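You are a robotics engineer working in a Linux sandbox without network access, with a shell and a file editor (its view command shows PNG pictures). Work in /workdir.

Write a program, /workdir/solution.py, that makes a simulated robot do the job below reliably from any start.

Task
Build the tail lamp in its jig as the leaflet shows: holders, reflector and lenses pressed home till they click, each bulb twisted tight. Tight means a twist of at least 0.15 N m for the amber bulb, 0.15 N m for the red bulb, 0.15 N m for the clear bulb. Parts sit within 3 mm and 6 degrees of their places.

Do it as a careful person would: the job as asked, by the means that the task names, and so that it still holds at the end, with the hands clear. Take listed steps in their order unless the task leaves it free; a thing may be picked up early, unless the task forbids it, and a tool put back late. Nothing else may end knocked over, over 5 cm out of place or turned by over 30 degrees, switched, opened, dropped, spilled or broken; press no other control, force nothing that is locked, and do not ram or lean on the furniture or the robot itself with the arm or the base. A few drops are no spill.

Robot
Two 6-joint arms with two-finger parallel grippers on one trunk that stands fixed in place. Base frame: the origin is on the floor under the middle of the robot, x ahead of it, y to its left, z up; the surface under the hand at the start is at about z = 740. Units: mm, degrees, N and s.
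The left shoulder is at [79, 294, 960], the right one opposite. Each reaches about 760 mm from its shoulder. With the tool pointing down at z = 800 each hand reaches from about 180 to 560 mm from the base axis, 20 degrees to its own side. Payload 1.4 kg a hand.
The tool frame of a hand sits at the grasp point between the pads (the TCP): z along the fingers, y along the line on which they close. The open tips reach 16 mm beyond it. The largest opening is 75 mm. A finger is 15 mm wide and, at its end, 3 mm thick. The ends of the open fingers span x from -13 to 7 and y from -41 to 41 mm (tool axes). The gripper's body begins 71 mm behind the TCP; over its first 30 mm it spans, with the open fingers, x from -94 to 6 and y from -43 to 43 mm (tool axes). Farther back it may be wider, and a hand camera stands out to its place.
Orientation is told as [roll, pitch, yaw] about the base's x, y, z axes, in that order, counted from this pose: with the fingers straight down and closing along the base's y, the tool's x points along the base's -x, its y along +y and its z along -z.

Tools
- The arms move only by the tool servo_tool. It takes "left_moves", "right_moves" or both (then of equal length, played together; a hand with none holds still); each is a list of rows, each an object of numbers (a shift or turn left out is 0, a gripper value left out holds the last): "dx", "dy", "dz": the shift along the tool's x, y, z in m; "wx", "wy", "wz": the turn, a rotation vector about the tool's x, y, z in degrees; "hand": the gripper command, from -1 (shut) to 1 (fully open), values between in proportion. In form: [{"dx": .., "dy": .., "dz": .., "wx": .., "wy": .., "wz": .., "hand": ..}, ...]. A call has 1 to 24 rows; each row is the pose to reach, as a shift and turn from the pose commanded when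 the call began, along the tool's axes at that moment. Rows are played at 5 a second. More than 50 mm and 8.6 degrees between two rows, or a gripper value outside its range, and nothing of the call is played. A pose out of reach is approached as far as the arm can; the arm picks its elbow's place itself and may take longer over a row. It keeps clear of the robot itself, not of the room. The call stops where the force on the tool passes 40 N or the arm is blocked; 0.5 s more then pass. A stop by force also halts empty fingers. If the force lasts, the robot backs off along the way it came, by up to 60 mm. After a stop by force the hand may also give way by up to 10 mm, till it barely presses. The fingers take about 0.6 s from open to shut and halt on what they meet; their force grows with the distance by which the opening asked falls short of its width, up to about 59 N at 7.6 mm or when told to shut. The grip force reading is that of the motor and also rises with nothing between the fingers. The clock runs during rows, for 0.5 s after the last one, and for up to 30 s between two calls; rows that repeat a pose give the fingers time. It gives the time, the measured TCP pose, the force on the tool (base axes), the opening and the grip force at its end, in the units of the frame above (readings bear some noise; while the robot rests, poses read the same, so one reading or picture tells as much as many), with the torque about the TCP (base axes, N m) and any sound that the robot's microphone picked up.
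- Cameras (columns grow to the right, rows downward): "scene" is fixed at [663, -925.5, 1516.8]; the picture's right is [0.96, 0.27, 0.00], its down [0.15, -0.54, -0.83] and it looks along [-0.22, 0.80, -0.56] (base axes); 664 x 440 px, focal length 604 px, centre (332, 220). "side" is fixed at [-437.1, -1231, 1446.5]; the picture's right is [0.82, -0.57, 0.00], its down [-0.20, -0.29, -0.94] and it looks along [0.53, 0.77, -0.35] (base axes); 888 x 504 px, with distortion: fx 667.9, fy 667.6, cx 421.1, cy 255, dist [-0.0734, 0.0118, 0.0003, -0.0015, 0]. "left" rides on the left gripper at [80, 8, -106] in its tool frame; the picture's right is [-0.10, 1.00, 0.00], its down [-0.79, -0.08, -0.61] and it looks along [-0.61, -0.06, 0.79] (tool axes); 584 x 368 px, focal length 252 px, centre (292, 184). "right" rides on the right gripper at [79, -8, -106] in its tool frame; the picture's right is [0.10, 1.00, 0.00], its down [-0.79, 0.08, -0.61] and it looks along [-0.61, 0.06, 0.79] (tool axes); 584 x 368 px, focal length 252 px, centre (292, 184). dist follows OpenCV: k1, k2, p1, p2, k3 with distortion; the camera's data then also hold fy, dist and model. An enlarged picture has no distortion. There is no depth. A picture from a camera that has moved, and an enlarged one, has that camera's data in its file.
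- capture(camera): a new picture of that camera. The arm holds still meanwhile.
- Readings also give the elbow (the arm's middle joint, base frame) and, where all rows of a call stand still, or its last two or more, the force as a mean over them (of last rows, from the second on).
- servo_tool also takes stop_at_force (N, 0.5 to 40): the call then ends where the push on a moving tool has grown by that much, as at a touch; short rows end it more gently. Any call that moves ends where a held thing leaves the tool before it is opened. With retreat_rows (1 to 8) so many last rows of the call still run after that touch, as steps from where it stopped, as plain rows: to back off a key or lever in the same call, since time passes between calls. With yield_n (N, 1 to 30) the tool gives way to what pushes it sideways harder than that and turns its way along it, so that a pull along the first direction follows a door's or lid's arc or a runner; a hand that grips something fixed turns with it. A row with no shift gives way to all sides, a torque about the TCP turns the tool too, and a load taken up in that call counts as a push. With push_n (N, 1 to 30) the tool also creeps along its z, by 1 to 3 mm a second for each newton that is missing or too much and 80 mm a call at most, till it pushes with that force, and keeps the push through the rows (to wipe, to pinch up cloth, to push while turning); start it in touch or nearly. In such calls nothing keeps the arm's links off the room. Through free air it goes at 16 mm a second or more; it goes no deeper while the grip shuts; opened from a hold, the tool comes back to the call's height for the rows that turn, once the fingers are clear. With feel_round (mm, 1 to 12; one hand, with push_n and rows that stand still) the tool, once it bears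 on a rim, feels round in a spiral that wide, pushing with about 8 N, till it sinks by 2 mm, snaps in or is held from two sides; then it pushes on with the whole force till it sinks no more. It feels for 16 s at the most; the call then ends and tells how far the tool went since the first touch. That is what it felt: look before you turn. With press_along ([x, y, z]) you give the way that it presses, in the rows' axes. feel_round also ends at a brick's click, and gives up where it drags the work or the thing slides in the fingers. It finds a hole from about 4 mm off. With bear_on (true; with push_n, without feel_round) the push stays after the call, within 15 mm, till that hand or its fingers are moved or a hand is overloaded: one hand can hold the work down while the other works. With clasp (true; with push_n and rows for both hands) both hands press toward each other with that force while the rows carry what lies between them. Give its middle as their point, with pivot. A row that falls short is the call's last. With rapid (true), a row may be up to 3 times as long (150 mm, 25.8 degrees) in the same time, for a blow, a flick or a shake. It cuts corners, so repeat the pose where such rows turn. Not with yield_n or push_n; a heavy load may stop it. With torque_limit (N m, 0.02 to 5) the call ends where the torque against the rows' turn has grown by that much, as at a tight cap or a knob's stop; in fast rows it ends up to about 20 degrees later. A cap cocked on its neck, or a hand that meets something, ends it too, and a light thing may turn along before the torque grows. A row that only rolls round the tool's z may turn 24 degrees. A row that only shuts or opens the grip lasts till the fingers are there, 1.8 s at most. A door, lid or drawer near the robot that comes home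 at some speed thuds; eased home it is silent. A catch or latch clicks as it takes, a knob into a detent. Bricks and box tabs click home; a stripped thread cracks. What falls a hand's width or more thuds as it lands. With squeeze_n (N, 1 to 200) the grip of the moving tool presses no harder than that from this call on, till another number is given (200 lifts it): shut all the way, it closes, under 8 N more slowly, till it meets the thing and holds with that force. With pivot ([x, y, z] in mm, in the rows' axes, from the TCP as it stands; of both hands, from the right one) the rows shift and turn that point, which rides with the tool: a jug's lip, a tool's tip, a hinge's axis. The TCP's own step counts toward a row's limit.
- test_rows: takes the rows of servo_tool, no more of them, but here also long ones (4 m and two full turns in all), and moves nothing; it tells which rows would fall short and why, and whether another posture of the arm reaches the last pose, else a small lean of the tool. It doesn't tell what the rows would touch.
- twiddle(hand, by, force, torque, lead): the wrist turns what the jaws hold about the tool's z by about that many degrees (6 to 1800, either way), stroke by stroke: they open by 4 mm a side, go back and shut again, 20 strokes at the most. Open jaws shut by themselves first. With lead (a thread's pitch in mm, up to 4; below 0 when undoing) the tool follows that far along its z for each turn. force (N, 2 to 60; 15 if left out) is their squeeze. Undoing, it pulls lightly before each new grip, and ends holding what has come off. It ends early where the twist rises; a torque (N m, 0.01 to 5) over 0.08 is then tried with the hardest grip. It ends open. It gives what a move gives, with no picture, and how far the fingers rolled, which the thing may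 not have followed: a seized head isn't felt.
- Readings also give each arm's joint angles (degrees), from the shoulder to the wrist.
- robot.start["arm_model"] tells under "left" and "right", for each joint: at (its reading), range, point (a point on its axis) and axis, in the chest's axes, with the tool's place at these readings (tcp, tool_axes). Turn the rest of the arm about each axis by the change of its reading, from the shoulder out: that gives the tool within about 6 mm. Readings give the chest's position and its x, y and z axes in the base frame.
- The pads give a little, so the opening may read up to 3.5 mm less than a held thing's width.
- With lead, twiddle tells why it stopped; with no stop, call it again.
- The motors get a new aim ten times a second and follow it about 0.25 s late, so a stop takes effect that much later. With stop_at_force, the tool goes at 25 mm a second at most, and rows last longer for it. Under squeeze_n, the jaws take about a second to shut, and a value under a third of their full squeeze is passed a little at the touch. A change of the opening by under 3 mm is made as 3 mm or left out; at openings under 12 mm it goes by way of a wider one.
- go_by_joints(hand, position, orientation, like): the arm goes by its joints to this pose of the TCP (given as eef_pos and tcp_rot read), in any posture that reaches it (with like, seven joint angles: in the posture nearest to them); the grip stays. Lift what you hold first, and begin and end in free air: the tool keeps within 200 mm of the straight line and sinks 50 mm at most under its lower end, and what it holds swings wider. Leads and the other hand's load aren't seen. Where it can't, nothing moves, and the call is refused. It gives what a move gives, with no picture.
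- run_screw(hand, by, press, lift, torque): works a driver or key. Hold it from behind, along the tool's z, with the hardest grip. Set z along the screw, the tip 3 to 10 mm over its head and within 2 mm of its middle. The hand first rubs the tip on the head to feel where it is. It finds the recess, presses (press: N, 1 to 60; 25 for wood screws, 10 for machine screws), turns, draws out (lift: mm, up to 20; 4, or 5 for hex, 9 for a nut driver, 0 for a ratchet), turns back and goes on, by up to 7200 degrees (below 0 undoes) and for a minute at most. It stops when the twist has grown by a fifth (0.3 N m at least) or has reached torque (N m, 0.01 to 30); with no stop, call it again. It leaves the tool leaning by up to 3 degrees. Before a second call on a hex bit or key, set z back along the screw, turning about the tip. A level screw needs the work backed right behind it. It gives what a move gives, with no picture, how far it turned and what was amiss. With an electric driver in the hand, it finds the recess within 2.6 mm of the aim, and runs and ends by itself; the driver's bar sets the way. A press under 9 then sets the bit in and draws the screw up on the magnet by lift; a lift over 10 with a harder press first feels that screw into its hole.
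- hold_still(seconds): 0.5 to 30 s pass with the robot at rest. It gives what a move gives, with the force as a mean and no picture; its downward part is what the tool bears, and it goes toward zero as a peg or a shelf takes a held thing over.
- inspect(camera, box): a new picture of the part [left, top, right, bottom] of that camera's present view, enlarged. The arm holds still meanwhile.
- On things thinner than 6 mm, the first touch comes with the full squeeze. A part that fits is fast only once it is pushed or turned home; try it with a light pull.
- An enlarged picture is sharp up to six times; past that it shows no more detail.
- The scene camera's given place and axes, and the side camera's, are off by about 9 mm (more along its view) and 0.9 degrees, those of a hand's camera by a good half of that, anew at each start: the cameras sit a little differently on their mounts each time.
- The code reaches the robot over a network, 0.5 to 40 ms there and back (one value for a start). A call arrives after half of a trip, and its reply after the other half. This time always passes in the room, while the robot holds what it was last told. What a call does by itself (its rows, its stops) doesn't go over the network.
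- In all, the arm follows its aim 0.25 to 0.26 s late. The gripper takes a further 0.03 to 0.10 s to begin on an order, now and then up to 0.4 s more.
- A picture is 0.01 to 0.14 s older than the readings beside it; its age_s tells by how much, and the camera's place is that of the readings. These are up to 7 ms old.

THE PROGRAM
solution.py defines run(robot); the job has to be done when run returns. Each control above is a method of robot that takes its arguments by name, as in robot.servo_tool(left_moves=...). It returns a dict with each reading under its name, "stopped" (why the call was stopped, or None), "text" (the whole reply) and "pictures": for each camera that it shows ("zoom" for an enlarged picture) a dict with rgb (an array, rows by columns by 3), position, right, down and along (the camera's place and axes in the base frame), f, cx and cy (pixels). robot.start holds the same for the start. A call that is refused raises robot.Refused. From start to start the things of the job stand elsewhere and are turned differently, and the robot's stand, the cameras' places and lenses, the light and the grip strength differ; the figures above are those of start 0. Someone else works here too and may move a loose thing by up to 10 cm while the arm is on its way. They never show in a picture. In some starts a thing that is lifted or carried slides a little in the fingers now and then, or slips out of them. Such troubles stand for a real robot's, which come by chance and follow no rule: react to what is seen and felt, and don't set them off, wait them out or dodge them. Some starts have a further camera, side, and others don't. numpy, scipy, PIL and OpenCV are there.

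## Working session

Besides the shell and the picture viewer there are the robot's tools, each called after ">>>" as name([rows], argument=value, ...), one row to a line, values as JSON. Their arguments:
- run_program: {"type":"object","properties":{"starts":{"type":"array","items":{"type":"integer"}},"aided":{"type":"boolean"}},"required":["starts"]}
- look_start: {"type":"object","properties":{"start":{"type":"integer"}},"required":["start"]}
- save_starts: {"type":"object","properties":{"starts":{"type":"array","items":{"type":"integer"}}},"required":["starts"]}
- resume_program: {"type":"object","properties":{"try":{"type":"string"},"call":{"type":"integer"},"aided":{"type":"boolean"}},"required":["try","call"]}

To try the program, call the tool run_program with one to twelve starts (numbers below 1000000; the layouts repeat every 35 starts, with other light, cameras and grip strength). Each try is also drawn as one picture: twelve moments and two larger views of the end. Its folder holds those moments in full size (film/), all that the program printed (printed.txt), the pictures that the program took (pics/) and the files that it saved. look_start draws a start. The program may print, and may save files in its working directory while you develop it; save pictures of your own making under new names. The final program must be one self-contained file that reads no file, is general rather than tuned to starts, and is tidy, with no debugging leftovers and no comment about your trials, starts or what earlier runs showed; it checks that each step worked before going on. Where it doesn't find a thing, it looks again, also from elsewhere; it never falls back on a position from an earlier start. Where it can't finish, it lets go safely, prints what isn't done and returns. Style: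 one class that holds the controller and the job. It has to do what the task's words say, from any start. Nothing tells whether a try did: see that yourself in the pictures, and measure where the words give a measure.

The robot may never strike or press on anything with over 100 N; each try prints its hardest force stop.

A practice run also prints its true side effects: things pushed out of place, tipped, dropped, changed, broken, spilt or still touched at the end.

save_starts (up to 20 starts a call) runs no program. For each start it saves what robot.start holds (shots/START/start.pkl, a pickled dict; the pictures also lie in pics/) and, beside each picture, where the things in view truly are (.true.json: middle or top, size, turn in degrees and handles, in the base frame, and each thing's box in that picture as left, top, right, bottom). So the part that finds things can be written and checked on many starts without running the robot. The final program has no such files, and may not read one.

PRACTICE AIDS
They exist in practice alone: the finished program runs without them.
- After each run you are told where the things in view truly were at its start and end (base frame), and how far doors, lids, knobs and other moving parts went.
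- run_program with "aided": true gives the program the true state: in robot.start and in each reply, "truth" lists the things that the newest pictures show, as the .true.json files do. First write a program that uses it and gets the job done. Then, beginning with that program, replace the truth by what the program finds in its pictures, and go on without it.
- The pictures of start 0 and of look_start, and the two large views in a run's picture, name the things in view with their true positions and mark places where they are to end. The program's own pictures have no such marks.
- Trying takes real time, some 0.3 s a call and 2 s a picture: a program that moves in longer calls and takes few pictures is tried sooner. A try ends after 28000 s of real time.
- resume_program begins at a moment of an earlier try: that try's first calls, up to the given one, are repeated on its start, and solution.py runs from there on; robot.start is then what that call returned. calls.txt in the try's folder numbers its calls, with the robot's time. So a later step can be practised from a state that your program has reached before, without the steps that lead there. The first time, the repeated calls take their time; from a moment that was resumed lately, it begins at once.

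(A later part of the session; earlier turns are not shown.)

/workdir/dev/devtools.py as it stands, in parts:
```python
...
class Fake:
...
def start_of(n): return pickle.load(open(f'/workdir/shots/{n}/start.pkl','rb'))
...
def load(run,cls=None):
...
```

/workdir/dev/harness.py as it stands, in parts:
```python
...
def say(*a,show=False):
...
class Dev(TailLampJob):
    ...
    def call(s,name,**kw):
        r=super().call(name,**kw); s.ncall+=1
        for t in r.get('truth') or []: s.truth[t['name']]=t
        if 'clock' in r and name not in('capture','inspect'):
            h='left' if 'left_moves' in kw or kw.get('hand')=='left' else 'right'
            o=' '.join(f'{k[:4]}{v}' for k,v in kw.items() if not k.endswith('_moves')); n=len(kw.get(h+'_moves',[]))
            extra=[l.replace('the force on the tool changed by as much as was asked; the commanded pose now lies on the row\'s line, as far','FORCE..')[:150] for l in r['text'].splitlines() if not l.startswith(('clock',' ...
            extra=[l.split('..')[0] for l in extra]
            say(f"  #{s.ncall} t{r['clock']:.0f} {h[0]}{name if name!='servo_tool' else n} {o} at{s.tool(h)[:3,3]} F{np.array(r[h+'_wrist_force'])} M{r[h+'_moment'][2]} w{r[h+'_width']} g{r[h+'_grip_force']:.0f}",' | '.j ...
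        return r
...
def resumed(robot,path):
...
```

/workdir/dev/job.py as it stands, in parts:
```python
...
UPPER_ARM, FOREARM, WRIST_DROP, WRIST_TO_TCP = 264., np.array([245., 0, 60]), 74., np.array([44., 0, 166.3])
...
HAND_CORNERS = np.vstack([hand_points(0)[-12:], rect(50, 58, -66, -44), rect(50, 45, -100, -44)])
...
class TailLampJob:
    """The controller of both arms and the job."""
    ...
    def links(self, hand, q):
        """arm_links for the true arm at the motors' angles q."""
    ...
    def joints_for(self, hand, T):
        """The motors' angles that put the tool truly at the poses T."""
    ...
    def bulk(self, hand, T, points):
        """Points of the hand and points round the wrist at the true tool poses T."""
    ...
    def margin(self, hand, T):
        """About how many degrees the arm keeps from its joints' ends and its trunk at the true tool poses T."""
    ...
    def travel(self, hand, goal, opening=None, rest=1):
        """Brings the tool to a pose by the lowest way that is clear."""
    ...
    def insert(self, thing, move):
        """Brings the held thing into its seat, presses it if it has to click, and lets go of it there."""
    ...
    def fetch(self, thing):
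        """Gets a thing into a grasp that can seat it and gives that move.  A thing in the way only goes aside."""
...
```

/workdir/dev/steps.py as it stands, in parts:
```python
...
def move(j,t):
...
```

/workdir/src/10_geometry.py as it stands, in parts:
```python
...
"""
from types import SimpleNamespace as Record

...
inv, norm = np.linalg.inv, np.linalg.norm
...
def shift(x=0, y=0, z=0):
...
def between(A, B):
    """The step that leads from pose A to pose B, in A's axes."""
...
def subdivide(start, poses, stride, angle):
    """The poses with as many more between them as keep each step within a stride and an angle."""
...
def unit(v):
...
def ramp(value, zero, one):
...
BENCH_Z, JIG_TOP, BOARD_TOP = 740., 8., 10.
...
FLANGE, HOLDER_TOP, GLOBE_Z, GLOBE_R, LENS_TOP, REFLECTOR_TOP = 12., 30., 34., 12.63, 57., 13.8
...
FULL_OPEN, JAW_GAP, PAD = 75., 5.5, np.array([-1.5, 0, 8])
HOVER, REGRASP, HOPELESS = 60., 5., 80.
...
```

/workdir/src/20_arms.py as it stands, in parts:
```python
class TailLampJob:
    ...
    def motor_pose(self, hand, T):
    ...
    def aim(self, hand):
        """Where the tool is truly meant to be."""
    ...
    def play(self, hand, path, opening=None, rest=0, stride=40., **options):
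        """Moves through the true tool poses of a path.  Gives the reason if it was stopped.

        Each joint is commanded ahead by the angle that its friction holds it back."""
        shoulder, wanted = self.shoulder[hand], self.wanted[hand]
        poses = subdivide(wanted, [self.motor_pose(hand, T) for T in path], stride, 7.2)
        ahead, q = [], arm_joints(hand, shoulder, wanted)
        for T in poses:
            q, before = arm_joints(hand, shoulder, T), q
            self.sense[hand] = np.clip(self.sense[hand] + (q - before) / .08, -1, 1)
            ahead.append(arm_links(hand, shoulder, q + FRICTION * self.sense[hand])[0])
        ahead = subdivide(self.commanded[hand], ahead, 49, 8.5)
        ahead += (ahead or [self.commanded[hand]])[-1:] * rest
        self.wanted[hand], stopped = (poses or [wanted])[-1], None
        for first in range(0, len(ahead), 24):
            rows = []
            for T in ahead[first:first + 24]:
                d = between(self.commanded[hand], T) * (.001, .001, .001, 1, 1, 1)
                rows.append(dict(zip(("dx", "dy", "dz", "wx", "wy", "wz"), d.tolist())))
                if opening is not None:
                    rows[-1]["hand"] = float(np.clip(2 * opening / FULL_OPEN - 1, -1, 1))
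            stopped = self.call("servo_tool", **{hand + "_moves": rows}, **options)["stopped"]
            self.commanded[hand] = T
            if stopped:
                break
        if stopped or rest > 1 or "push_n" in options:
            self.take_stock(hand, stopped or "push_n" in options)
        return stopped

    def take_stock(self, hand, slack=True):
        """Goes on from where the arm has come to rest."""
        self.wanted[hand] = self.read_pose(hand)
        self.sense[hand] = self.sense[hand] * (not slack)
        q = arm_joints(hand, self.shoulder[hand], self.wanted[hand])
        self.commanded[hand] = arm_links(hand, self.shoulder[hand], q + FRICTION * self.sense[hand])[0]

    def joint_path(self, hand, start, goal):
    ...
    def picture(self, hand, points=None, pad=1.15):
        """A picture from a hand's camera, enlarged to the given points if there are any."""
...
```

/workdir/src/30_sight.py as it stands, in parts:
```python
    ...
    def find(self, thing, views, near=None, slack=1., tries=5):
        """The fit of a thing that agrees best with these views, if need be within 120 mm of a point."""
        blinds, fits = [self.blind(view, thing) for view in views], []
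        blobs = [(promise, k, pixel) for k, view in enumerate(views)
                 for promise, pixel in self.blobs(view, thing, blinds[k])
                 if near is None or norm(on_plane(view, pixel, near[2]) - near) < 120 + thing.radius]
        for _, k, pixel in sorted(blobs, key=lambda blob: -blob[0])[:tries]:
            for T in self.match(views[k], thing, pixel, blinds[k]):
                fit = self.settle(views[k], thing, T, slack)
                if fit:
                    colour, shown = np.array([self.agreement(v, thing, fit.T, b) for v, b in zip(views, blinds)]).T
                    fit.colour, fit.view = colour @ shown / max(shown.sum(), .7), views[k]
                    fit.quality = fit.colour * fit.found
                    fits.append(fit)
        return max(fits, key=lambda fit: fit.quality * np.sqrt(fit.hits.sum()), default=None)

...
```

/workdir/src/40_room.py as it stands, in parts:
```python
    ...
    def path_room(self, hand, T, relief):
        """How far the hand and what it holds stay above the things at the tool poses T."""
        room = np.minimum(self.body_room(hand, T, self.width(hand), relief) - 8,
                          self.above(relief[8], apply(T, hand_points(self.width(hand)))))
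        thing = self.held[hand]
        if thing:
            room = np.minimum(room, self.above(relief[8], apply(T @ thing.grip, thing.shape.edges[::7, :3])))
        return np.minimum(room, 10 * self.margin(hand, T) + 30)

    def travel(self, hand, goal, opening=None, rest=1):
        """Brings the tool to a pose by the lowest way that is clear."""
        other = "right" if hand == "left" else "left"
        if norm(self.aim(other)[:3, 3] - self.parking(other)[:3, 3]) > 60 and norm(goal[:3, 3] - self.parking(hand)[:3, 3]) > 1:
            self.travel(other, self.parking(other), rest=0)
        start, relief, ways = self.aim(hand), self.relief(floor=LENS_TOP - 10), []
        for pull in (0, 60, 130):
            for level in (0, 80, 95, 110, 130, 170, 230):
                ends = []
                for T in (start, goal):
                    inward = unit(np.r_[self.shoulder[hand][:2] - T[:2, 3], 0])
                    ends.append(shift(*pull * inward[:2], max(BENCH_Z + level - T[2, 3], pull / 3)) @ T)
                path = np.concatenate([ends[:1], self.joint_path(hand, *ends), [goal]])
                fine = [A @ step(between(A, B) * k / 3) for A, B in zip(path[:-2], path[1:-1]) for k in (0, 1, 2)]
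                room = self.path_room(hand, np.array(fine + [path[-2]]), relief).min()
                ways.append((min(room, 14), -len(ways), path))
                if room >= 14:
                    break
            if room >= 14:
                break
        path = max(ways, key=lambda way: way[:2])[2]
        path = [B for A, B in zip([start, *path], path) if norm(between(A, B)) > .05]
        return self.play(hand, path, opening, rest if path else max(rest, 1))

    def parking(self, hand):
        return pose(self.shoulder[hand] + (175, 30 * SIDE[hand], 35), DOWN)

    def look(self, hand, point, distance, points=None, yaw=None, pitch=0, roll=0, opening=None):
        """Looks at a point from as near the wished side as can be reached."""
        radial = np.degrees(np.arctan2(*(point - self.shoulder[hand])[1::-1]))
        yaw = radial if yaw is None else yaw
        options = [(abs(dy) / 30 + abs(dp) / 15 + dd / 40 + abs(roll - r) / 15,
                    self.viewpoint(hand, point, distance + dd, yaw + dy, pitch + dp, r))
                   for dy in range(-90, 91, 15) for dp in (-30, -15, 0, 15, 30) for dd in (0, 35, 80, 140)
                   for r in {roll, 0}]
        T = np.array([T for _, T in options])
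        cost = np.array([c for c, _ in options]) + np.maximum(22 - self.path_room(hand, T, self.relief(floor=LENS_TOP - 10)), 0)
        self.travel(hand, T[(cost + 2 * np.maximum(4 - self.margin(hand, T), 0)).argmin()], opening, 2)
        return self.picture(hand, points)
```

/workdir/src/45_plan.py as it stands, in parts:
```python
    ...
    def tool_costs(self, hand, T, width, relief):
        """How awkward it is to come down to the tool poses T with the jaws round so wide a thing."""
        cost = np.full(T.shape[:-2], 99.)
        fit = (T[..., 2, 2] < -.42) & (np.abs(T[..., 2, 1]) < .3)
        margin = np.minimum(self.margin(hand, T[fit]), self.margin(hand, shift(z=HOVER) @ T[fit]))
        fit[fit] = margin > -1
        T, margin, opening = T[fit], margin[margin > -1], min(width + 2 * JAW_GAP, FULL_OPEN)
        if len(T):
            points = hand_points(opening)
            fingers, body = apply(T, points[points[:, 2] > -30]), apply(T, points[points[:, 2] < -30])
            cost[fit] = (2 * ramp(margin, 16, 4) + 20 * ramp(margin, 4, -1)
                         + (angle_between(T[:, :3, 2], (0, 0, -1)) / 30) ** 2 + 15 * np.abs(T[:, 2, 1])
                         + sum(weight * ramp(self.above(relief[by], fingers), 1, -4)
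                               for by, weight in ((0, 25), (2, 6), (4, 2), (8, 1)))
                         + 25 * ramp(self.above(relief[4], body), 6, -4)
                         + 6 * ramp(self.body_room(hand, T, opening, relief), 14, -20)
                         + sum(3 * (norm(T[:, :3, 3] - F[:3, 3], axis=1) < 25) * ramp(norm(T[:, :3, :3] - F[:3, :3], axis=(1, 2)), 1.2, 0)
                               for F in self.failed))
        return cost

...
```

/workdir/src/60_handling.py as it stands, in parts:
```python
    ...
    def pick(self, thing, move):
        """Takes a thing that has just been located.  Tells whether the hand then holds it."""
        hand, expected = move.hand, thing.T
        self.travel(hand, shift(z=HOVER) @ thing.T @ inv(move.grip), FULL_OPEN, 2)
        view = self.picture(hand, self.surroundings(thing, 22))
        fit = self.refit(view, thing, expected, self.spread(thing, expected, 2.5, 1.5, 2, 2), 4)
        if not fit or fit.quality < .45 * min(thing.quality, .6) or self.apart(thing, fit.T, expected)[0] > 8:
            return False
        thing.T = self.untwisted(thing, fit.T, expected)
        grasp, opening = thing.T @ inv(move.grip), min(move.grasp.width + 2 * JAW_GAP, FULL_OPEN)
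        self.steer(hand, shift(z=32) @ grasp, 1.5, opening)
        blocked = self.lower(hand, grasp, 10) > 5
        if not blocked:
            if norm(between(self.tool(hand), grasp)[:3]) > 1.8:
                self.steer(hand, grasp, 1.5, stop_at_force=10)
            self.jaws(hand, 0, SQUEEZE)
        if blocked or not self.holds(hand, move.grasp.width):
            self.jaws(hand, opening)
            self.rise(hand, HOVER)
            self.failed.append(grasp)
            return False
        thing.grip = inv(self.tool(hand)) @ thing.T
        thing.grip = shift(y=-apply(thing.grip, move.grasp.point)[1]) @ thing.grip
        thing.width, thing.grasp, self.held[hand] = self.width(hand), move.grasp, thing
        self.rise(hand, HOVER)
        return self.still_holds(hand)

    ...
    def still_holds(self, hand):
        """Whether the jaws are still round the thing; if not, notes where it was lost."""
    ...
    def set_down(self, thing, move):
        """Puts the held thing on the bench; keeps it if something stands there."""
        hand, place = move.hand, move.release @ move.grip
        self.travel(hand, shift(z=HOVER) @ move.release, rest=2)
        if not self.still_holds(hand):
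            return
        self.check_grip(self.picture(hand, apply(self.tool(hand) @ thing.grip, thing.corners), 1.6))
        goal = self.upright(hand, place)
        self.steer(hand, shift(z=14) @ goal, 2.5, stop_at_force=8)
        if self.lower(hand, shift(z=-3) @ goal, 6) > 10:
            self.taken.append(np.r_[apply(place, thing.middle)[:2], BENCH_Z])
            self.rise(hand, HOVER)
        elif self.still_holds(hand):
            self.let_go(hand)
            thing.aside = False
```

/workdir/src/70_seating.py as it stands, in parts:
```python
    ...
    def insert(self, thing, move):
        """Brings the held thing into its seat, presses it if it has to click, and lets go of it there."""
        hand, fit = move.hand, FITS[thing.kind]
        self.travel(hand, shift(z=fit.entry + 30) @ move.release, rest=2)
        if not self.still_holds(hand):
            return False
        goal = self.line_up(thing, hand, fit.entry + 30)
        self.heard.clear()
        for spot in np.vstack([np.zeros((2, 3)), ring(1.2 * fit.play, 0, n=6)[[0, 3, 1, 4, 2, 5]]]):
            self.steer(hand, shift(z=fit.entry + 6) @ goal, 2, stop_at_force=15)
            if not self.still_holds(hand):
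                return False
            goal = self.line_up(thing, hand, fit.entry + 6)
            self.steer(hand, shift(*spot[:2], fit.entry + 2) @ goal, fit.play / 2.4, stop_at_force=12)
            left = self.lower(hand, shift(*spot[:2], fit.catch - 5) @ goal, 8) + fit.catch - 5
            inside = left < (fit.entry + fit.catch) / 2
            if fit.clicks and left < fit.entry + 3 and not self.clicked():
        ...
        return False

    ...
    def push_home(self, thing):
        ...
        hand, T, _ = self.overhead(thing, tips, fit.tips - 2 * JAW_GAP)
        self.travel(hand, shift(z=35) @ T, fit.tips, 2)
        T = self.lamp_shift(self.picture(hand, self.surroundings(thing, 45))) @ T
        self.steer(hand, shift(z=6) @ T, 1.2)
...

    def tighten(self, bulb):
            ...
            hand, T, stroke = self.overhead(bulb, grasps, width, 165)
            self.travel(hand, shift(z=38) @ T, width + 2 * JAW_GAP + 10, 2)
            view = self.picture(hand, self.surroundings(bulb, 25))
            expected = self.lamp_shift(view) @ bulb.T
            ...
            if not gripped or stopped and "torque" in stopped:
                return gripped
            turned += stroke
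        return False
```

```bash
cd /workdir && sed -n '/^  #107/,/^  #137/p' runs/020_start0/log.txt | grep '^  #' | cut -c1-200;  sed -n '/^  #108/,/^  #137/p' runs/020_start0/log.txt | grep '^  #' | cut -c1-200; ls runs/020_start0/pics | sed -n '20,40p' | tr '\n' ' '
```

```text
  #108 t188 l3 stop12 at[446.9 185.5 800.8] F[-2.6  0.8  1.7] M0.02 w24.4 g28 
  #109 t190 l5 stop8 at[447.4 186.1 794.2] F[ 0.2 -1.   3.7] M-0.04 w24.2 g27 stopped in row 5 (left hand): FORCE
  #110 t191 l4 stop8 at[447.3 185.8 792.1] F[-2.  -0.6 10.3] M0.03 w24.2 g28 
  #111 t192 l1 sque50.0 at[447.4 185.9 792.3] F[-0.4 -3.3 10. ] M-0.05 w24.1 g46 
  #112 t193 l2  at[447.4 186.1 790.2] F[ 0.4 -5.2 12.5] M0.0 w24.1 g46 
  #113 t194 l3  at[447.1 186.4 785.8] F[-1.8 -3.2 18. ] M-0.05 w24.1 g46 heard: snap
  #114 t195 l2  at[447.2 186.6 787.8] F[ 0.3 -3.2  7.9] M-0.09 w24.1 g46 
  #115 t196 l1 sque200 at[446.2 185.4 785.7] F[-2.2  1.6  0.2] M0.02 w31.1 g0 
  #116 t197 l2  at[448.3 185.1 825.4] F[-0.1  0.9 -0.7] M-0.01 w31.1 g0 
  #117 t200 l13  at[451.9 191.1 836. ] F[-1.2  0.3 -0.8] M-0.04 w74.8 g0 
  #119 t203 l9  at[233.9 328.1 994.5] F[ 0.7 -0.5  0.4] M0.01 w74.8 g0 
  #120 t207 r16  at[353.2   5.7 856.4] F[-1.4 -1.2  0.1] M0.02 w74.8 g0 
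  #122 t211 r14  at[337.6   4.3 818.4] F[-1.1 -1.1  0.2] M0.06 w74.8 g0 
  #124 t212 r4  at[338.6   8.9 793.9] F[-0.4 -1.   0.3] M0.01 w36.8 g0 
  #125 t213 r3  at[337.2   8.3 791. ] F[-0.6 -0.3  0.5] M-0.03 w36.8 g0 
  #126 t216 r9 stop10 at[337.    8.6 760.7] F[0.4 0.1 0.8] M-0.04 w36.8 g0 
  #127 t217 r1 sque30.0 at[336.1   9.6 761.1] F[-0.1 -0.8  1.3] M0.02 w24.6 g28 
  #128 t218 r3  at[340.1  13.2 824.1] F[ 0.7  0.3 -1.1] M0.04 w24.6 g28 
  #129 t219 r24  at[324.1  -3.8 841.2] F[ 1.   1.6 -0.4] M0.09 w24.6 g28 right hand out of reach, approached as far as the arm can: row 1 (row 1: the arm would meet the robot's body; short by 11.0 mm 
  #130 t221 r6  at[387.6 -69.5 820.4] F[0.2 0.4 1.2] M-0.01 w24.6 g28 
  #132 t225 r15 stop15 at[304.9 -28.3 808.9] F[-2.4 -1.1  0.9] M0.0 w24.6 g27 right hand out of reach, approached as far as the arm can: row 12 (row 12: joint 4 at its end (1 is at the shoulder); shor
  #133 t226 r5 stop15 at[302.8 -28.4 809. ] F[-3.1 -1.8  0.7] M-0.02 w24.6 g28 right hand out of reach, approached as far as the arm can: row 1 (row 1: joint 4 at its end (1 is at the shoulder); short
  #134 t227 r4 stop15 at[300.1 -30.4 808.5] F[-0.9 -0.6  0.2] M-0.03 w24.6 g28 right hand out of reach, approached as far as the arm can: row 1 (row 1: joint 4 at its end (1 is at the shoulder); short
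  #135 t228 r4 stop15 at[300.4 -29.4 808.5] F[0.3 0.9 0.4] M-0.02 w24.6 g28 right hand out of reach, approached as far as the arm can: row 1 (row 1: joint 4 at its end (1 is at the shoulder); short by
  #137 t228 r4 stop12 at[297.5 -31.  807.6] F[ 0.9  1.3 -0.6] M0.02 w24.6 g28 right hand out of reach, approached as far as the arm can: row 1 (row 1: joint 4 at its end (1 is at the shoulder); short 
015_left.png 018_left.json 018_left.png 020_left.json 020_left.png 023_left.json 023_left.png 025_left.json 025_left.png 029_right.json 029_right.png 031_right.json 031_right.png 034_right.json 034_right.png 036_right.json 036_right.png 039_right.json 039_right.png 041_right.json 041_right.png 
```

```bash
cd /workdir && sed -n '128,132p' runs/020_start0/calls.txt | cut -c1-900; python3 - <<'EOF'
import sys; sys.path.insert(0,'/workdir/dev')
from devtools import *
import json
for n in (123,131):
    d=json.load(open(glob.glob(f'/workdir/runs/020_start0/pics/{n}_*.json')[0])); print(d)
EOF
ls runs/020_start0/st
```

```text
128 218.0 s servo_tool
129 218.9 s servo_tool
130 220.6 s servo_tool
131 220.7 s inspect
132 225.3 s servo_tool
118.pkl
73.pkl
93.pklTraceback (most recent call last):
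  File "<stdin>", line 5, in <module>
IndexError: list index out of range
```

```bash
cd /workdir && cat > solution.py <<'EOF'
import sys
sys.path.insert(0,'/workdir/dev')
from harness import *
def run(robot):
    j=resumed(robot,'/workdir/runs/020_start0/st/118.pkl'); t=j.things['blue holder']
    m=j.fetch(t); h=m.hand
    print(j.reading[h+'_joint angles'], j.joints_for(h,j.aim(h)), j.margin(h,j.aim(h)))
    old=j.call
    def call(name,**k):
        r=old(name,**k); print(len(k.get(h+'_moves',[])),r['stopped'],[l for l in r['text'].splitlines() if not l.startswith(('left','chest'))]); return r
    j.call=call
    oldplay=j.play
    def play(hand,path,*a,**k):
        for T in path: print(T[:3,3],j.joints_for(hand,T),j.margin(hand,T).round(1))
        return oldplay(hand,path,*a,**k)
    j.play=play
    j.travel(h,shift(z=42)@m.release,rest=2)
EOF
```

```text
(no output)
```

>>> resume_program(try="020_start0", call=118)

```text
start 0: the program ran to its end; ended at 219 s after 11 calls; force stops 0; side effects: tl stop holder is still touched; picture: runs/021_start0/film.png
truly, at the start (base frame, mm): tail lamp housing middle [278.0, 122.0, 752.0], turned 90.0 degrees; green bulb holder middle [217.0, 132.0, 755.0], turned 96.0 degrees; blue bulb holder middle [359.0, 9.0, 756.0], turned 94.0 degrees; yellow bulb holder middle [436.0, 128.0, 763.0], turned -170.0 degrees; amber bulb middle [259.0, -201.0, 751.0], turned 123.0 degrees; red bulb middle [419.0, 75.0, 759.0], turned 36.0 degrees; clear bulb middle [482.0, -176.0, 761.0], turned -83.0 degrees; red reflector middle [598.0, -161.0, 747.0], turned -116.0 degrees; amber lens middle [361.0, 349.0, 768.0], turned -20.0 degrees; red lens middle [552.0, 135.0, 768.0], turned 80.0 degrees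; clear lens middle [543.0, 332.0, 768.0], turned -153.0 degrees; bulb board middle [406.0, -224.0, 751.0], turned -89.0 degrees; tail lamp leaflet middle [730.0, 116.0, 873.0], turned -97.0 degrees; orange lead middle [277.0, -455.0, 743.0]; white lead middle [366.0, -455.0, 743.0]; green lead middle [454.0, -455.0, 743.0]
truly, at the end (base frame, mm): tail lamp housing middle [449.0, 101.0, 760.0], turned -90.0 degrees; green bulb holder middle [449.0, 187.0, 769.0], turned 40.0 degrees; blue bulb holder middle [407.0, -68.0, 817.0], turned 103.0 degrees; yellow bulb holder middle [329.0, -73.0, 755.0], turned -112.0 degrees; amber bulb middle [259.0, -201.0, 751.0], turned 123.0 degrees; red bulb middle [445.0, 410.0, 751.0], turned -15.0 degrees; clear bulb middle [482.0, -176.0, 761.0], turned -83.0 degrees; red reflector middle [598.0, -161.0, 747.0], turned -116.0 degrees; amber lens middle [361.0, 349.0, 768.0], turned -20.0 degrees; red lens middle [552.0, 135.0, 768.0], turned 80.0 degrees; clear lens middle [543.0, 332.0, 768.0], turned -153.0 degrees; bulb board middle [406.0, -224.0, 751.0], turned -89.0 degrees; tail lamp leaflet middle [730.0, 116.0, 873.0], turned -97.0 degrees; white lead middle [366.0, -455.0, 743.0]; green lead middle [454.0, -455.0, 743.0]; orange lead middle [277.0, -455.0, 743.0]
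03.3 -33.8 870. ] [ 60.4   8.7 129.6  10.5 126.8  35.3] 5.2
[307.1 -32.7 870.5] [ 60.5  10.5 127.3  12.  126.9  29. ] 6.4
[311.2 -31.4 871.2] [ 60.7  12.2 125.   13.4 127.   22.8] 8.2
[315.5 -29.8 872.3] [ 60.8  14.  122.7  14.9 127.1  16.5] 10.5
[320.1 -27.9 873.5] [ 60.9  15.8 120.4  16.3 127.2  10.3] 9.4
[324.9 -25.6 875. ] [ 61.   17.5 118.1  17.8 127.4   4. ] 8.5
[329.9 -23.  876.5] [ 61.2  19.3 115.8  19.2 127.5  -2.2] 9.7
[335.1 -19.8 878.1] [ 61.3  21.1 113.5  20.7 127.6  -8.5] 10.9
[340.4 -16.2 879.7] [ 61.4  22.8 111.2  22.2 127.7 -14.7] 12.0
[345.7 -12.1 881.3] [ 61.6  24.6 108.9  23.6 127.8 -21. ] 13.1
[351.2  -7.4 882.7] [ 61.7  26.4 106.6  25.1 127.9 -27.2] 14.1
[356.6  -2.2 883.9] [ 61.8  28.1 104.3  26.5 128.  -33.5] 15.2
[362.    3.5 884.9] [ 61.9  29.9 102.   28.  128.1 -39.7] 16.1
[367.2   9.6 885.6] [ 62.1  31.7  99.7  29.4 128.2 -46. ] 17.1
[372.4  16.3 885.9] [ 62.2  33.4  97.4  30.9 128.3 -52.3] 18.0
[377.3  23.4 885.8] [ 62.3  35.2  95.1  32.3 128.4 -58.5] 18.9
[382.   30.9 885.2] [ 62.4  37.   92.8  33.8 128.5 -64.8] 19.7
[386.4  38.8 884.2] [ 62.6  38.7  90.5  35.3 128.6 -71. ] 20.5
[390.5  46.9 882.5] [ 62.7  40.5  88.2  36.7 128.7 -77.3] 21.2
[394.2  55.3 880.3] [ 62.8  42.3  85.9  38.2 128.8 -83.5] 22.0
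[397.5  63.8 877.5] [ 63.   44.   83.6  39.6 128.9 -89.8] 22.6
[400.3  72.4 874.1] [ 63.1  45.8  81.3  41.1 129.  -96. ] 22.0
[402.7  81.  870. ] [  63.2   47.6   79.    42.5  129.1 -102.3] 15.7
[442.8 125.6 829.7] [  61.4   65.9   53.3   48.4  128.8 -104.6] 13.4
24 None ['clock: 217.7', 'right_eef_pos: [325.7, -3.5, 841.8]', 'right_tcp_rot: [6.6, -47.9, -1.9]', 'right_wrist_force: [1.2, 0.4, -0.4]', 'right_moment: [0.02, 0.0, 0.0]', 'right_width: 24.6', 'right_grip_force: 27.0', 'right_joint angles: [58.4, 17.0, 0.0, 128.1, 0.0, 125.6, 45.8]', 'right_elbow: [110.9, -216.9, 1212.0]', "right hand out of reach, approached as far as the arm can: row 1 (row 1: the arm would meet the robot's body; short by 10.0 mm and 0.0 degrees)", "right joints allow a turn about the tool's z of: [70.0, -170.0]"]
6 None ['clock: 219.4', 'right_eef_pos: [387.3, -70.3, 821.4]', 'right_tcp_rot: [-8.5, -48.0, 18.3]', 'right_wrist_force: [-1.3, -0.4, 1.1]', 'right_mean force: [0.12, -0.53, 0.6]', 'right_moment: [-0.03, 0.01, -0.04]', 'right_width: 24.6', 'right_grip_force: 27.5', 'right_joint angles: [44.1, 19.2, 0.0, 133.5, -14.8, 116.9, 19.1]', 'right_elbow: [137.0, -226.3, 1208.8]', "right joints allow a turn about the tool's z of: [100.0, -140.0]"]
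```

View /workdir/shots/0/pics/000_side.png

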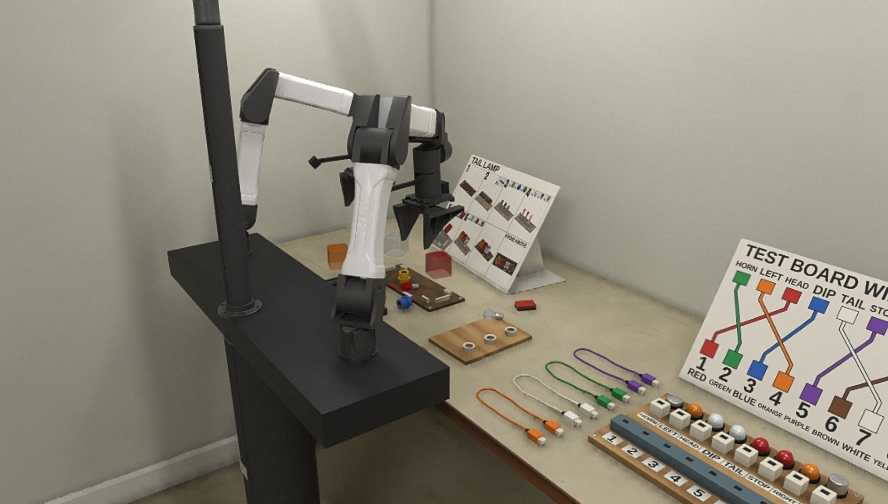

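```bash
cd /workdir && ls runs/012_start0 runs/011_start0 runs/010_start0 runs/005_start0 runs/003_start0; grep -c test_rows runs/*/calls.txt | grep -v ':0'
```

```text
runs/003_start0:
calls.txt
film
film.png
pics
printed.txt
solution.py

runs/005_start0:
calls.txt
film
film.png
log.pkl
pics
printed.txt
solution.py

runs/010_start0:
calls.txt
film
film.png
log.txt
ov
pics
printed.txt
solution.py
state.pkl

runs/011_start0:
bl.pkl
calls.txt
film
film.png
log.txt
ov
pics
printed.txt
solution.py

runs/012_start0:
bl.pkl
calls.txt
film
film.png
log.txt
pics
printed.txt
solution.py
runs/014_start0/calls.txt:900
```

```bash
cd /workdir && cat runs/014_start0/solution.py; ls runs/014_start0; grep -v '^\[' runs/021_start0/printed.txt | head -3 | cut -c1-200; head -4 runs/021_start0/printed.txt | cut -c1-200; python3 - <<'EOF'
import sys; sys.path.insert(0,'/workdir/dev')
from devtools import *
d=pickle.load(open('/workdir/runs/020_start0/st/118.pkl','rb')); j=TailLampJob(Fake(d['start'])); j.__dict__.update({k:v for k,v in d.items() if k!='start'})
for q in ([60.4,8.7,129.6,10.5,126.8,35.3],[58.4,17,128.1,0,125.6,45.8]):
    q=np.array(q); T,el,end,wr=j.links('right',q); print(T[:3,3],el,end,T[:3,3]-T[:3,:3]@WRIST_TO_TCP, j.margin('right',T)); print(j.bulk('right',T,HAND_CORNERS).min(0))
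print(j.shoulder, j.joint_offset)
EOF
```

```text
import sys
sys.path.insert(0,'/workdir/dev')
from harness import *
def run(robot):
    j=TailLampJob(robot); out=[]; rng=np.random.default_rng(0)
    for h in SIDE: j.play(h,j.joint_path(h,j.aim(h),j.parking(h)),None,2)
    for h in SIDE:
        j.play(h,j.joint_path(h,j.aim(h),pose((380,SIDE[h]*180,900),about(2,-SIDE[h]*20)@DOWN)),None,2)
        n=0
        while n<450:
            T=pose((rng.uniform(170,380),SIDE[h]*rng.uniform(-330,500),rng.uniform(755,900)),about(2,rng.uniform(-180,180))@about(1,rng.uniform(-55,55)*rng.choice([0,.5,1]))@DOWN)
            if j.margin(h,T)<3: continue
            n+=1
            d=between(j.commanded[h],T)*(.001,.001,.001,1,1,1)
            r=robot.test_rows(**{h+'_moves':[dict(zip(("dx","dy","dz","wx","wy","wz"),d.tolist()))]})
            out.append((h,T,r['text']))
        j.play(h,j.joint_path(h,j.aim(h),j.parking(h)),None,2)
    pickle.dump((out,j.shoulder),open('tr.pkl','wb'))
calls.txt
film
film.png
log.txt
pics
printed.txt
solution.py
tr.pkl
24 None ['clock: 217.7', 'right_eef_pos: [325.7, -3.5, 841.8]', 'right_tcp_rot: [6.6, -47.9, -1.9]', 'right_wrist_force: [1.2, 0.4, -0.4]', 'right_moment: [0.02, 0.0, 0.0]', 'right_width: 24.6', 'righ
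6 None ['clock: 219.4', 'right_eef_pos: [387.3, -70.3, 821.4]', 'right_tcp_rot: [-8.5, -48.0, 18.3]', 'right_wrist_force: [-1.3, -0.4, 1.1]', 'right_mean force: [0.12, -0.53, 0.6]', 'right_moment: [-0
[57.8, 23.5, 0.0, 124.2, -3.8, 125.6, 45.5] [ 58.   23.5 124.2  -2.1 125.5  45.6] 6.696265669928039
[296.7 -35.7 870. ] [ 60.1   5.2 134.2   7.6 126.6  47.8] 3.9
[299.8 -34.8 869.8] [ 60.3   6.9 131.9   9.1 126.7  41.6] 3.7
[303.3 -33.8 870. ] [ 60.4   8.7 129.6  10.5 126.8  35.3] 5.2
[303.3 -33.7 870. ] [  89.4 -241.5 1222.2] [ 189.8  -61.3 1076.9] [ 208.2  -28.3 1013.3] 5.217754177436689
[ 139.8 -107.9  865.8]
[325.5  -4.9 841.2] [ 110.5 -210.8 1213.1] [ 207.5  -50.3 1044.5] [229.1 -14.5 983.4] 2.203339205433565
[161.4 -92.3 835.8]
{'left': array([ 59.9, 300.1, 959.9]), 'right': array([  59.9, -299.9,  959.9])} {'left': array([ 0.1,  0. , -0.5, -1.3,  0.4, -6. ]), 'right': array([ 0.5,  0.8, -0.2, -0.1,  1.8, -3.4])}
```

```bash
cd /workdir && python3 - <<'EOF'
import sys; sys.path.insert(0,'/workdir/dev')
from devtools import *
import collections,re
out,sh=pickle.load(open('/workdir/runs/014_start0/tr.pkl','rb'))
c=collections.Counter(re.sub(r'-?[\d.]+','N',t)[:260] for h,T,t in out)
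for k,v in c.most_common(8): print(v,repr(k))
j=TailLampJob(Fake(start_of(0)))
rows=[]
for h,T,t in out:
    x,y,z=(j.bulk(h,T,HAND_CORNERS)-j.chest).T
    parts=[np.maximum(x-161,z+99).min(),np.maximum(x-145,np.abs(y)-15).min(),np.maximum(np.hypot(x-60,np.abs(y)-300)-73,z-84).min()]
    rows.append(parts+["body" in t, "short" in t])
rows=np.array(rows,float); m=rows[:,:3].min(1)
for k in range(3):
    sel=rows[:,:3].argmin(1)==k
    print(k,[(lo,int((sel&(m>=lo)&(m<lo+5)&(rows[:,3]>0)).sum()),int((sel&(m>=lo)&(m<lo+5)).sum())) for lo in range(-15,45,5)])
EOF
```

```text
724 'every row is in reach'
46 "right hand would fall short: row N (row N: the arm would meet the robot's body; short by N mm and N degrees; no clear posture reaches the last pose from here)"
44 "left hand would fall short: row N (row N: the arm would meet the robot's body; short by N mm and N degrees; no clear posture reaches the last pose from here; it does with the tool turned by [N, N, N] degrees about the base axes)"
39 "left hand would fall short: row N (row N: the arm would meet the robot's body; short by N mm and N degrees; no clear posture reaches the last pose from here)"
33 "right hand would fall short: row N (row N: the arm would meet the robot's body; short by N mm and N degrees; no clear posture reaches the last pose from here; it does with the tool turned by [N, N, N] degrees about the base axes)"
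3 'right hand would fall short: row N (row N: the arm would meet the other arm; short by N mm and N degrees; no clear posture reaches the last pose from here; it does with the tool turned by [N, N, N] degrees about the base axes)'
2 'left hand would fall short: row N (row N: joint N at its end (N is at the shoulder); short by N mm and N degrees; no clear posture reaches the last pose from here; it does with the tool turned by [N, N, N] degrees about the base axes)'
2 'left hand would fall short: row N (row N: the arm would meet the other arm; short by N mm and N degrees; no clear posture reaches the last pose from here; it does with the tool turned by [N, N, N] degrees about the base axes)'
0 [(-15, 11, 11), (-10, 14, 16), (-5, 11, 16), (0, 11, 17), (5, 2, 17), (10, 1, 15), (15, 1, 18), (20, 3, 19), (25, 2, 22), (30, 0, 26), (35, 1, 25), (40, 0, 18)]
1 [(-15, 11, 16), (-10, 7, 17), (-5, 3, 7), (0, 1, 7), (5, 2, 6), (10, 3, 8), (15, 1, 5), (20, 0, 7), (25, 0, 4), (30, 0, 6), (35, 1, 6), (40, 0, 6)]
2 [(-15, 2, 4), (-10, 2, 6), (-5, 4, 6), (0, 1, 5), (5, 2, 7), (10, 2, 12), (15, 2, 11), (20, 2, 9), (25, 0, 6), (30, 0, 7), (35, 0, 6), (40, 0, 2)]
```

```bash
cd /workdir && python3 - <<'EOF'
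p='src/20_arms.py'; s=open(p).read()
a=s.index("        for first in range(0, len(ahead), 24):"); b=s.index("    def take_stock(")
s=s[:a]+'''        for first in range(0, len(ahead), 24):
            rows = self.rows(hand, ahead[first:first + 24], opening)
            reply = self.call("servo_tool", **{hand + "_moves": rows}, **options)
            self.commanded[hand] = ahead[first:first + 24][-1]
            stopped = reply["stopped"] or ("out of reach" if "out of reach" in reply["text"] else None)
            if stopped:
                break
        if stopped or rest > 1:
            self.take_stock(hand, stopped)
        return stopped

    def rows(self, hand, poses, opening=None):
        steps = between(self.commanded[hand], np.array(poses)) * (.001, .001, .001, 1, 1, 1)
        grip = {} if opening is None else {"hand": float(np.clip(2 * opening / FULL_OPEN - 1, -1, 1))}
        return [dict(zip(("dx", "dy", "dz", "wx", "wy", "wz"), d), **grip) for d in steps.tolist()]

    def in_reach(self, hand, path):
        """Asks the robot whether it can follow a path of true tool poses."""
        poses = self.motor_pose(hand, np.array(path)[::-(len(path) // 25 + 1)][::-1])
        return "fall short" not in self.call("test_rows", **{hand + "_moves": self.rows(hand, poses)})["text"]

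'''+s[b:]
open(p,'w').write(s)

p='src/40_room.py'; s=open(p).read()
s=s.replace("        return np.minimum(room, 10 * self.margin(hand, T) + 30)\n","        return room\n")
a=s.index("    def travel("); b=s.index("    def parking(")
s=s[:a]+'''    def ways(self, hand, goal, floor):
        """Paths to a tool pose: first the clear ones, from the lowest up, then the less clear ones."""
        start, relief, others = self.aim(hand), self.relief(floor=floor), []
        needed = min(5, self.margin(hand, np.array([start, goal])).min() - .5)
        for pull in (0, 60, -50, 130):
            for level in (0, 80, 95, 110, 130, 170, 230):
                ends = []
                for T in (start, goal):
                    inward = unit(np.r_[self.shoulder[hand][:2] - T[:2, 3], 0])
                    lifted = shift(*pull * inward[:2], max(BENCH_Z + level - T[2, 3], abs(pull) / 3)) @ T
                    ends += [lifted if self.margin(hand, lifted) > needed or not pull else shift(z=lifted[2, 3] - T[2, 3]) @ T]
                path = np.concatenate([ends[:1], self.joint_path(hand, *ends)])
                fine = np.array(subdivide(path[0], path, 12, 4))
                merit = min(self.path_room(hand, fine, relief).min() - 14, 0) + 5 * min(self.margin(hand, fine).min() - needed, 0)
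                path = [B for A, B in zip([start, *path], [*path, goal]) if norm(between(A, B)) > .05] or [goal]
                if merit == 0:
                    yield path
                else:
                    others.append((merit - len(others) / 10, path))
        yield from (path for _, path in sorted(others, key=lambda way: -way[0])[:5])

    def travel(self, hand, goal, opening=None, rest=1):
        """Brings the tool to a pose, with the other arm parked.  Tells whether it got there."""
        other = "right" if hand == "left" else "left"
        if norm(self.aim(other)[:3, 3] - self.parking(other)[:3, 3]) > 60 and norm(goal[:3, 3] - self.parking(hand)[:3, 3]) > 1:
            self.travel(other, self.parking(other), rest=0)
        for floor in (LENS_TOP - 10, LENS_TOP + 25):
            path = next((path for path in islice(self.ways(hand, goal, floor), 8) if self.in_reach(hand, path)), None)
            if path and not self.play(hand, path, opening, rest):
                return True
            if not path or self.held[hand] and not self.still_holds(hand):
                break
        self.failed += [goal] * 3
        return False

'''+s[b:]
a=s.index("        cost = np.array([c for c, _ in options])")
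s=s[:a]+'''        cost = (np.array([c for c, _ in options]) + 2 * np.maximum(6 - self.margin(hand, T), 0)
                + np.maximum(22 - self.path_room(hand, T, self.relief(floor=LENS_TOP - 10)), 0))
        any(self.travel(hand, T[k], opening, 2) for k in cost.argsort()[:12:4])
        return self.picture(hand, points)
'''
open(p,'w').write(s)

p='src/10_geometry.py'; s=open(p).read()
s=s.replace("from types import","from itertools import islice\nfrom types import")
open(p,'w').write(s)

p='src/45_plan.py'; s=open(p).read()
s=s.replace('''                         + sum(3 * (norm(T[:, :3, 3] - F[:3, 3], axis=1) < 25) * ramp(norm(T[:, :3, :3] - F[:3, :3], axis=(1, 2)), 1.2, 0)
''','''                         + sum(3 * (norm(T[:, :2, 3] - F[:2, 3], axis=1) < 25) * ramp(norm(T[:, :3, :3] - F[:3, :3], axis=(1, 2)), 1.2, 0)
''')
open(p,'w').write(s)

p='src/30_sight.py'; s=open(p).read()
s=s.replace("        return max(fits, key=lambda fit: fit.quality * np.sqrt(fit.hits.sum()), default=None)",
"        return max(fits, key=lambda fit: fit.quality * np.sqrt(fit.hits.sum()) * (1 if fit.T[2, 2] > -.5 else .8), default=None)")
open(p,'w').write(s)

p='src/60_handling.py'; s=open(p).read()
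s=s.replace('''        self.travel(hand, shift(z=HOVER) @ thing.T @ inv(move.grip), FULL_OPEN, 2)
''','''        if not self.travel(hand, shift(z=HOVER) @ thing.T @ inv(move.grip), FULL_OPEN, 2):
            return False
''')
s=s.replace('''        self.travel(hand, shift(z=HOVER) @ move.release, rest=2)
        if not self.still_holds(hand):
''','''        if not self.travel(hand, shift(z=HOVER) @ move.release, rest=2) or not self.still_holds(hand):
''')
open(p,'w').write(s)
p='src/70_seating.py'; s=open(p).read()
s=s.replace('''        self.travel(hand, shift(z=fit.entry + 30) @ move.release, rest=2)
        if not self.still_holds(hand):
''','''        if not self.travel(hand, shift(z=fit.entry + 30) @ move.release, rest=2) or not self.still_holds(hand):
''')
s=s.replace('''        self.travel(hand, shift(z=35) @ T, fit.tips, 2)
''','''        if not self.travel(hand, shift(z=35) @ T, fit.tips, 2):
            return False
''')
s=s.replace('''            self.travel(hand, shift(z=38) @ T, width + 2 * JAW_GAP + 10, 2)
''','''            turned += stroke
            if not self.travel(hand, shift(z=38) @ T, width + 2 * JAW_GAP + 10, 2):
                continue
''').replace('''                return gripped
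            turned += stroke
''','''                return gripped
''')
open(p,'w').write(s)
p='dev/harness.py'; s=open(p).read()
s=s.replace("        if 'clock' in r and name not","        if name=='test_rows' and 'short' in r['text']: say('  test',r['text'][:120])\n        if 'clock' in r and name not")
open(p,'w').write(s)
EOF
cat > dev/res.py <<'EOF'
import sys
sys.path.insert(0,'/workdir/dev')
from harness import *
def run(robot):
    j=resumed(robot,'/workdir/runs/RUN/st/CALL.pkl'); j.survey=lambda:None; j.run()
EOF
cat > dev/res.sh <<'EOF'
#!/bin/bash
python3 /workdir/dev/build.py; sed "s/RUN/$1/;s/CALL/$2/" /workdir/dev/res.py > /workdir/solution.py
EOF
chmod +x dev/res.sh; dev/res.sh 020_start0 118
```

```text
(no output)
```

>>> resume_program(try="020_start0", call=118, aided=true)

```text
start 0: the program crashed; ended at 200 s after 0 calls; force stops 0; side effects: none; picture: runs/022_start0/film.png
truly, at the start (base frame, mm): tail lamp housing middle [278.0, 122.0, 752.0], turned 90.0 degrees; green bulb holder middle [217.0, 132.0, 755.0], turned 96.0 degrees; blue bulb holder middle [359.0, 9.0, 756.0], turned 94.0 degrees; yellow bulb holder middle [436.0, 128.0, 763.0], turned -170.0 degrees; amber bulb middle [259.0, -201.0, 751.0], turned 123.0 degrees; red bulb middle [419.0, 75.0, 759.0], turned 36.0 degrees; clear bulb middle [482.0, -176.0, 761.0], turned -83.0 degrees; red reflector middle [598.0, -161.0, 747.0], turned -116.0 degrees; amber lens middle [361.0, 349.0, 768.0], turned -20.0 degrees; red lens middle [552.0, 135.0, 768.0], turned 80.0 degrees; clear lens middle [543.0, 332.0, 768.0], turned -153.0 degrees; bulb board middle [406.0, -224.0, 751.0], turned -89.0 degrees; tail lamp leaflet middle [730.0, 116.0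, 873.0], turned -97.0 degrees; orange lead middle [277.0, -455.0, 743.0]; white lead middle [366.0, -455.0, 743.0]; green lead middle [454.0, -455.0, 743.0]
truly, at the end (base frame, mm): tail lamp housing middle [449.0, 101.0, 760.0], turned -90.0 degrees; green bulb holder middle [449.0, 187.0, 769.0], turned 40.0 degrees; blue bulb holder middle [359.0, 9.0, 756.0], turned 94.0 degrees; yellow bulb holder middle [329.0, -73.0, 755.0], turned -112.0 degrees; amber bulb middle [259.0, -201.0, 751.0], turned 123.0 degrees; clear bulb middle [482.0, -176.0, 761.0], turned -83.0 degrees; red reflector middle [598.0, -161.0, 747.0], turned -116.0 degrees; amber lens middle [361.0, 349.0, 768.0], turned -20.0 degrees; red lens middle [552.0, 135.0, 768.0], turned 80.0 degrees; clear lens middle [543.0, 332.0, 768.0], turned -153.0 degrees; tail lamp leaflet middle [730.0, 116.0, 873.0], turned -97.0 degrees; orange lead middle [277.0, -455.0, 743.0]; white lead middle [366.0, -455.0, 743.0]; bulb board middle [406.0, -224.0, 751.0], turned -89.0 degrees; orange plug middle [256.0, -553.0, 747.0], turned -180.0 degrees; orange plug middle [298.0, -553.0, 747.0], turned -180.0 degrees
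Traceback (most recent call last):
  File "solution.py", line 5, in run
    j=resumed(robot,'/workdir/runs/020_start0/st/118.pkl'); j.survey=lambda:None; j.run()
                                                                                  ~~~~~^^
  File "/workdir/dev/job.py", line 1591, in run
    if not self.install(thing):
           ~~~~~~~~~~~~^^^^^^^
  File "/workdir/dev/harness.py", line 49, in g
    lab=next((x.name for x in a if hasattr(x,'name')),''); r=f(s,*a,**k)
                                                             ~^^^^^^^^^^
  File "/workdir/dev/harness.py", line 45, in install
    os.makedirs('st',exist_ok=True); s.save(f'st/{s.ncall}.pkl'); return super().install(thing)
                                     ~~~~~~^^^^^^^^^^^^^^^^^^^^^
  File "/workdir/dev/harness.py", line 33, in save
    pickle.dump({k:v for k,v in s.__dict__.items() if k not in('robot','reading')}|{'start':s.robot.start},open(name,'wb'))
    ~~~~~~~~~~~^^^^^^^^^^^^^^^^^^^^^^^^^^^^^^^^^^^^^^^^^^^^^^^^^^^^^^^^^^^^^^^^^^^^^^^^^^^^^^^^^^^^^^^^^^^^^^^^^^^^^^^^^^^^
AttributeError: Can't get local object 'run.<locals>.<lambda>'
```

```bash
cd /workdir && sed -i 's/j.survey=lambda:None; /Dev.survey=lambda s:True; /' dev/res.py && dev/res.sh 020_start0 118
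```

```text
(no output)
```

>>> resume_program(try="020_start0", call=118, aided=true)

```text
start 0: the program ran to its end; ended at 480 s after 225 calls; force stops 1, the hardest at 43 N; side effects: none; picture: runs/023_start0/film.png
truly, at the start (base frame, mm): tail lamp housing middle [278.0, 122.0, 752.0], turned 90.0 degrees; green bulb holder middle [217.0, 132.0, 755.0], turned 96.0 degrees; blue bulb holder middle [359.0, 9.0, 756.0], turned 94.0 degrees; yellow bulb holder middle [436.0, 128.0, 763.0], turned -170.0 degrees; amber bulb middle [259.0, -201.0, 751.0], turned 123.0 degrees; red bulb middle [419.0, 75.0, 759.0], turned 36.0 degrees; clear bulb middle [482.0, -176.0, 761.0], turned -83.0 degrees; red reflector middle [598.0, -161.0, 747.0], turned -116.0 degrees; amber lens middle [361.0, 349.0, 768.0], turned -20.0 degrees; red lens middle [552.0, 135.0, 768.0], turned 80.0 degrees; clear lens middle [543.0, 332.0, 768.0], turned -153.0 degrees; bulb board middle [406.0, -224.0, 751.0], turned -89.0 degrees; tail lamp leaflet middle [730.0, 116.0, 873.0], turned -97.0 degrees; orange lead middle [277.0, -455.0, 743.0]; white lead middle [366.0, -455.0, 743.0]; green lead middle [454.0, -455.0, 743.0]
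truly, at the end (base frame, mm): tail lamp housing middle [479.0, 121.0, 764.0], turned -42.0 degrees; green bulb holder middle [416.0, 178.0, 780.0], turned 88.0 degrees; blue bulb holder middle [462.0, 137.0, 775.0], turned -104.0 degrees; yellow bulb holder middle [441.0, 55.0, 763.0], turned 60.0 degrees; amber bulb middle [259.0, -201.0, 751.0], turned 123.0 degrees; red bulb middle [445.0, 410.0, 751.0], turned -15.0 degrees; clear bulb middle [482.0, -176.0, 761.0], turned -83.0 degrees; red reflector middle [598.0, -161.0, 747.0], turned -116.0 degrees; amber lens middle [361.0, 349.0, 768.0], turned -20.0 degrees; red lens middle [558.0, 140.0, 768.0], turned 77.0 degrees; clear lens middle [543.0, 332.0, 768.0], turned -153.0 degrees; orange lead middle [277.0, -455.0, 743.0]; white lead middle [366.0, -455.0, 743.0]; bulb board middle [406.0, -224.0, 751.0], turned -89.0 degrees; orange plug middle [256.0, -553.0, 747.0], turned -180.0 degrees; orange plug middle [298.0, -553.0, 747.0], turned -180.0 degrees
Not done: yellow holder, amber bulb, red bulb, clear bulb, reflector, amber lens, red lens, clear lens
```

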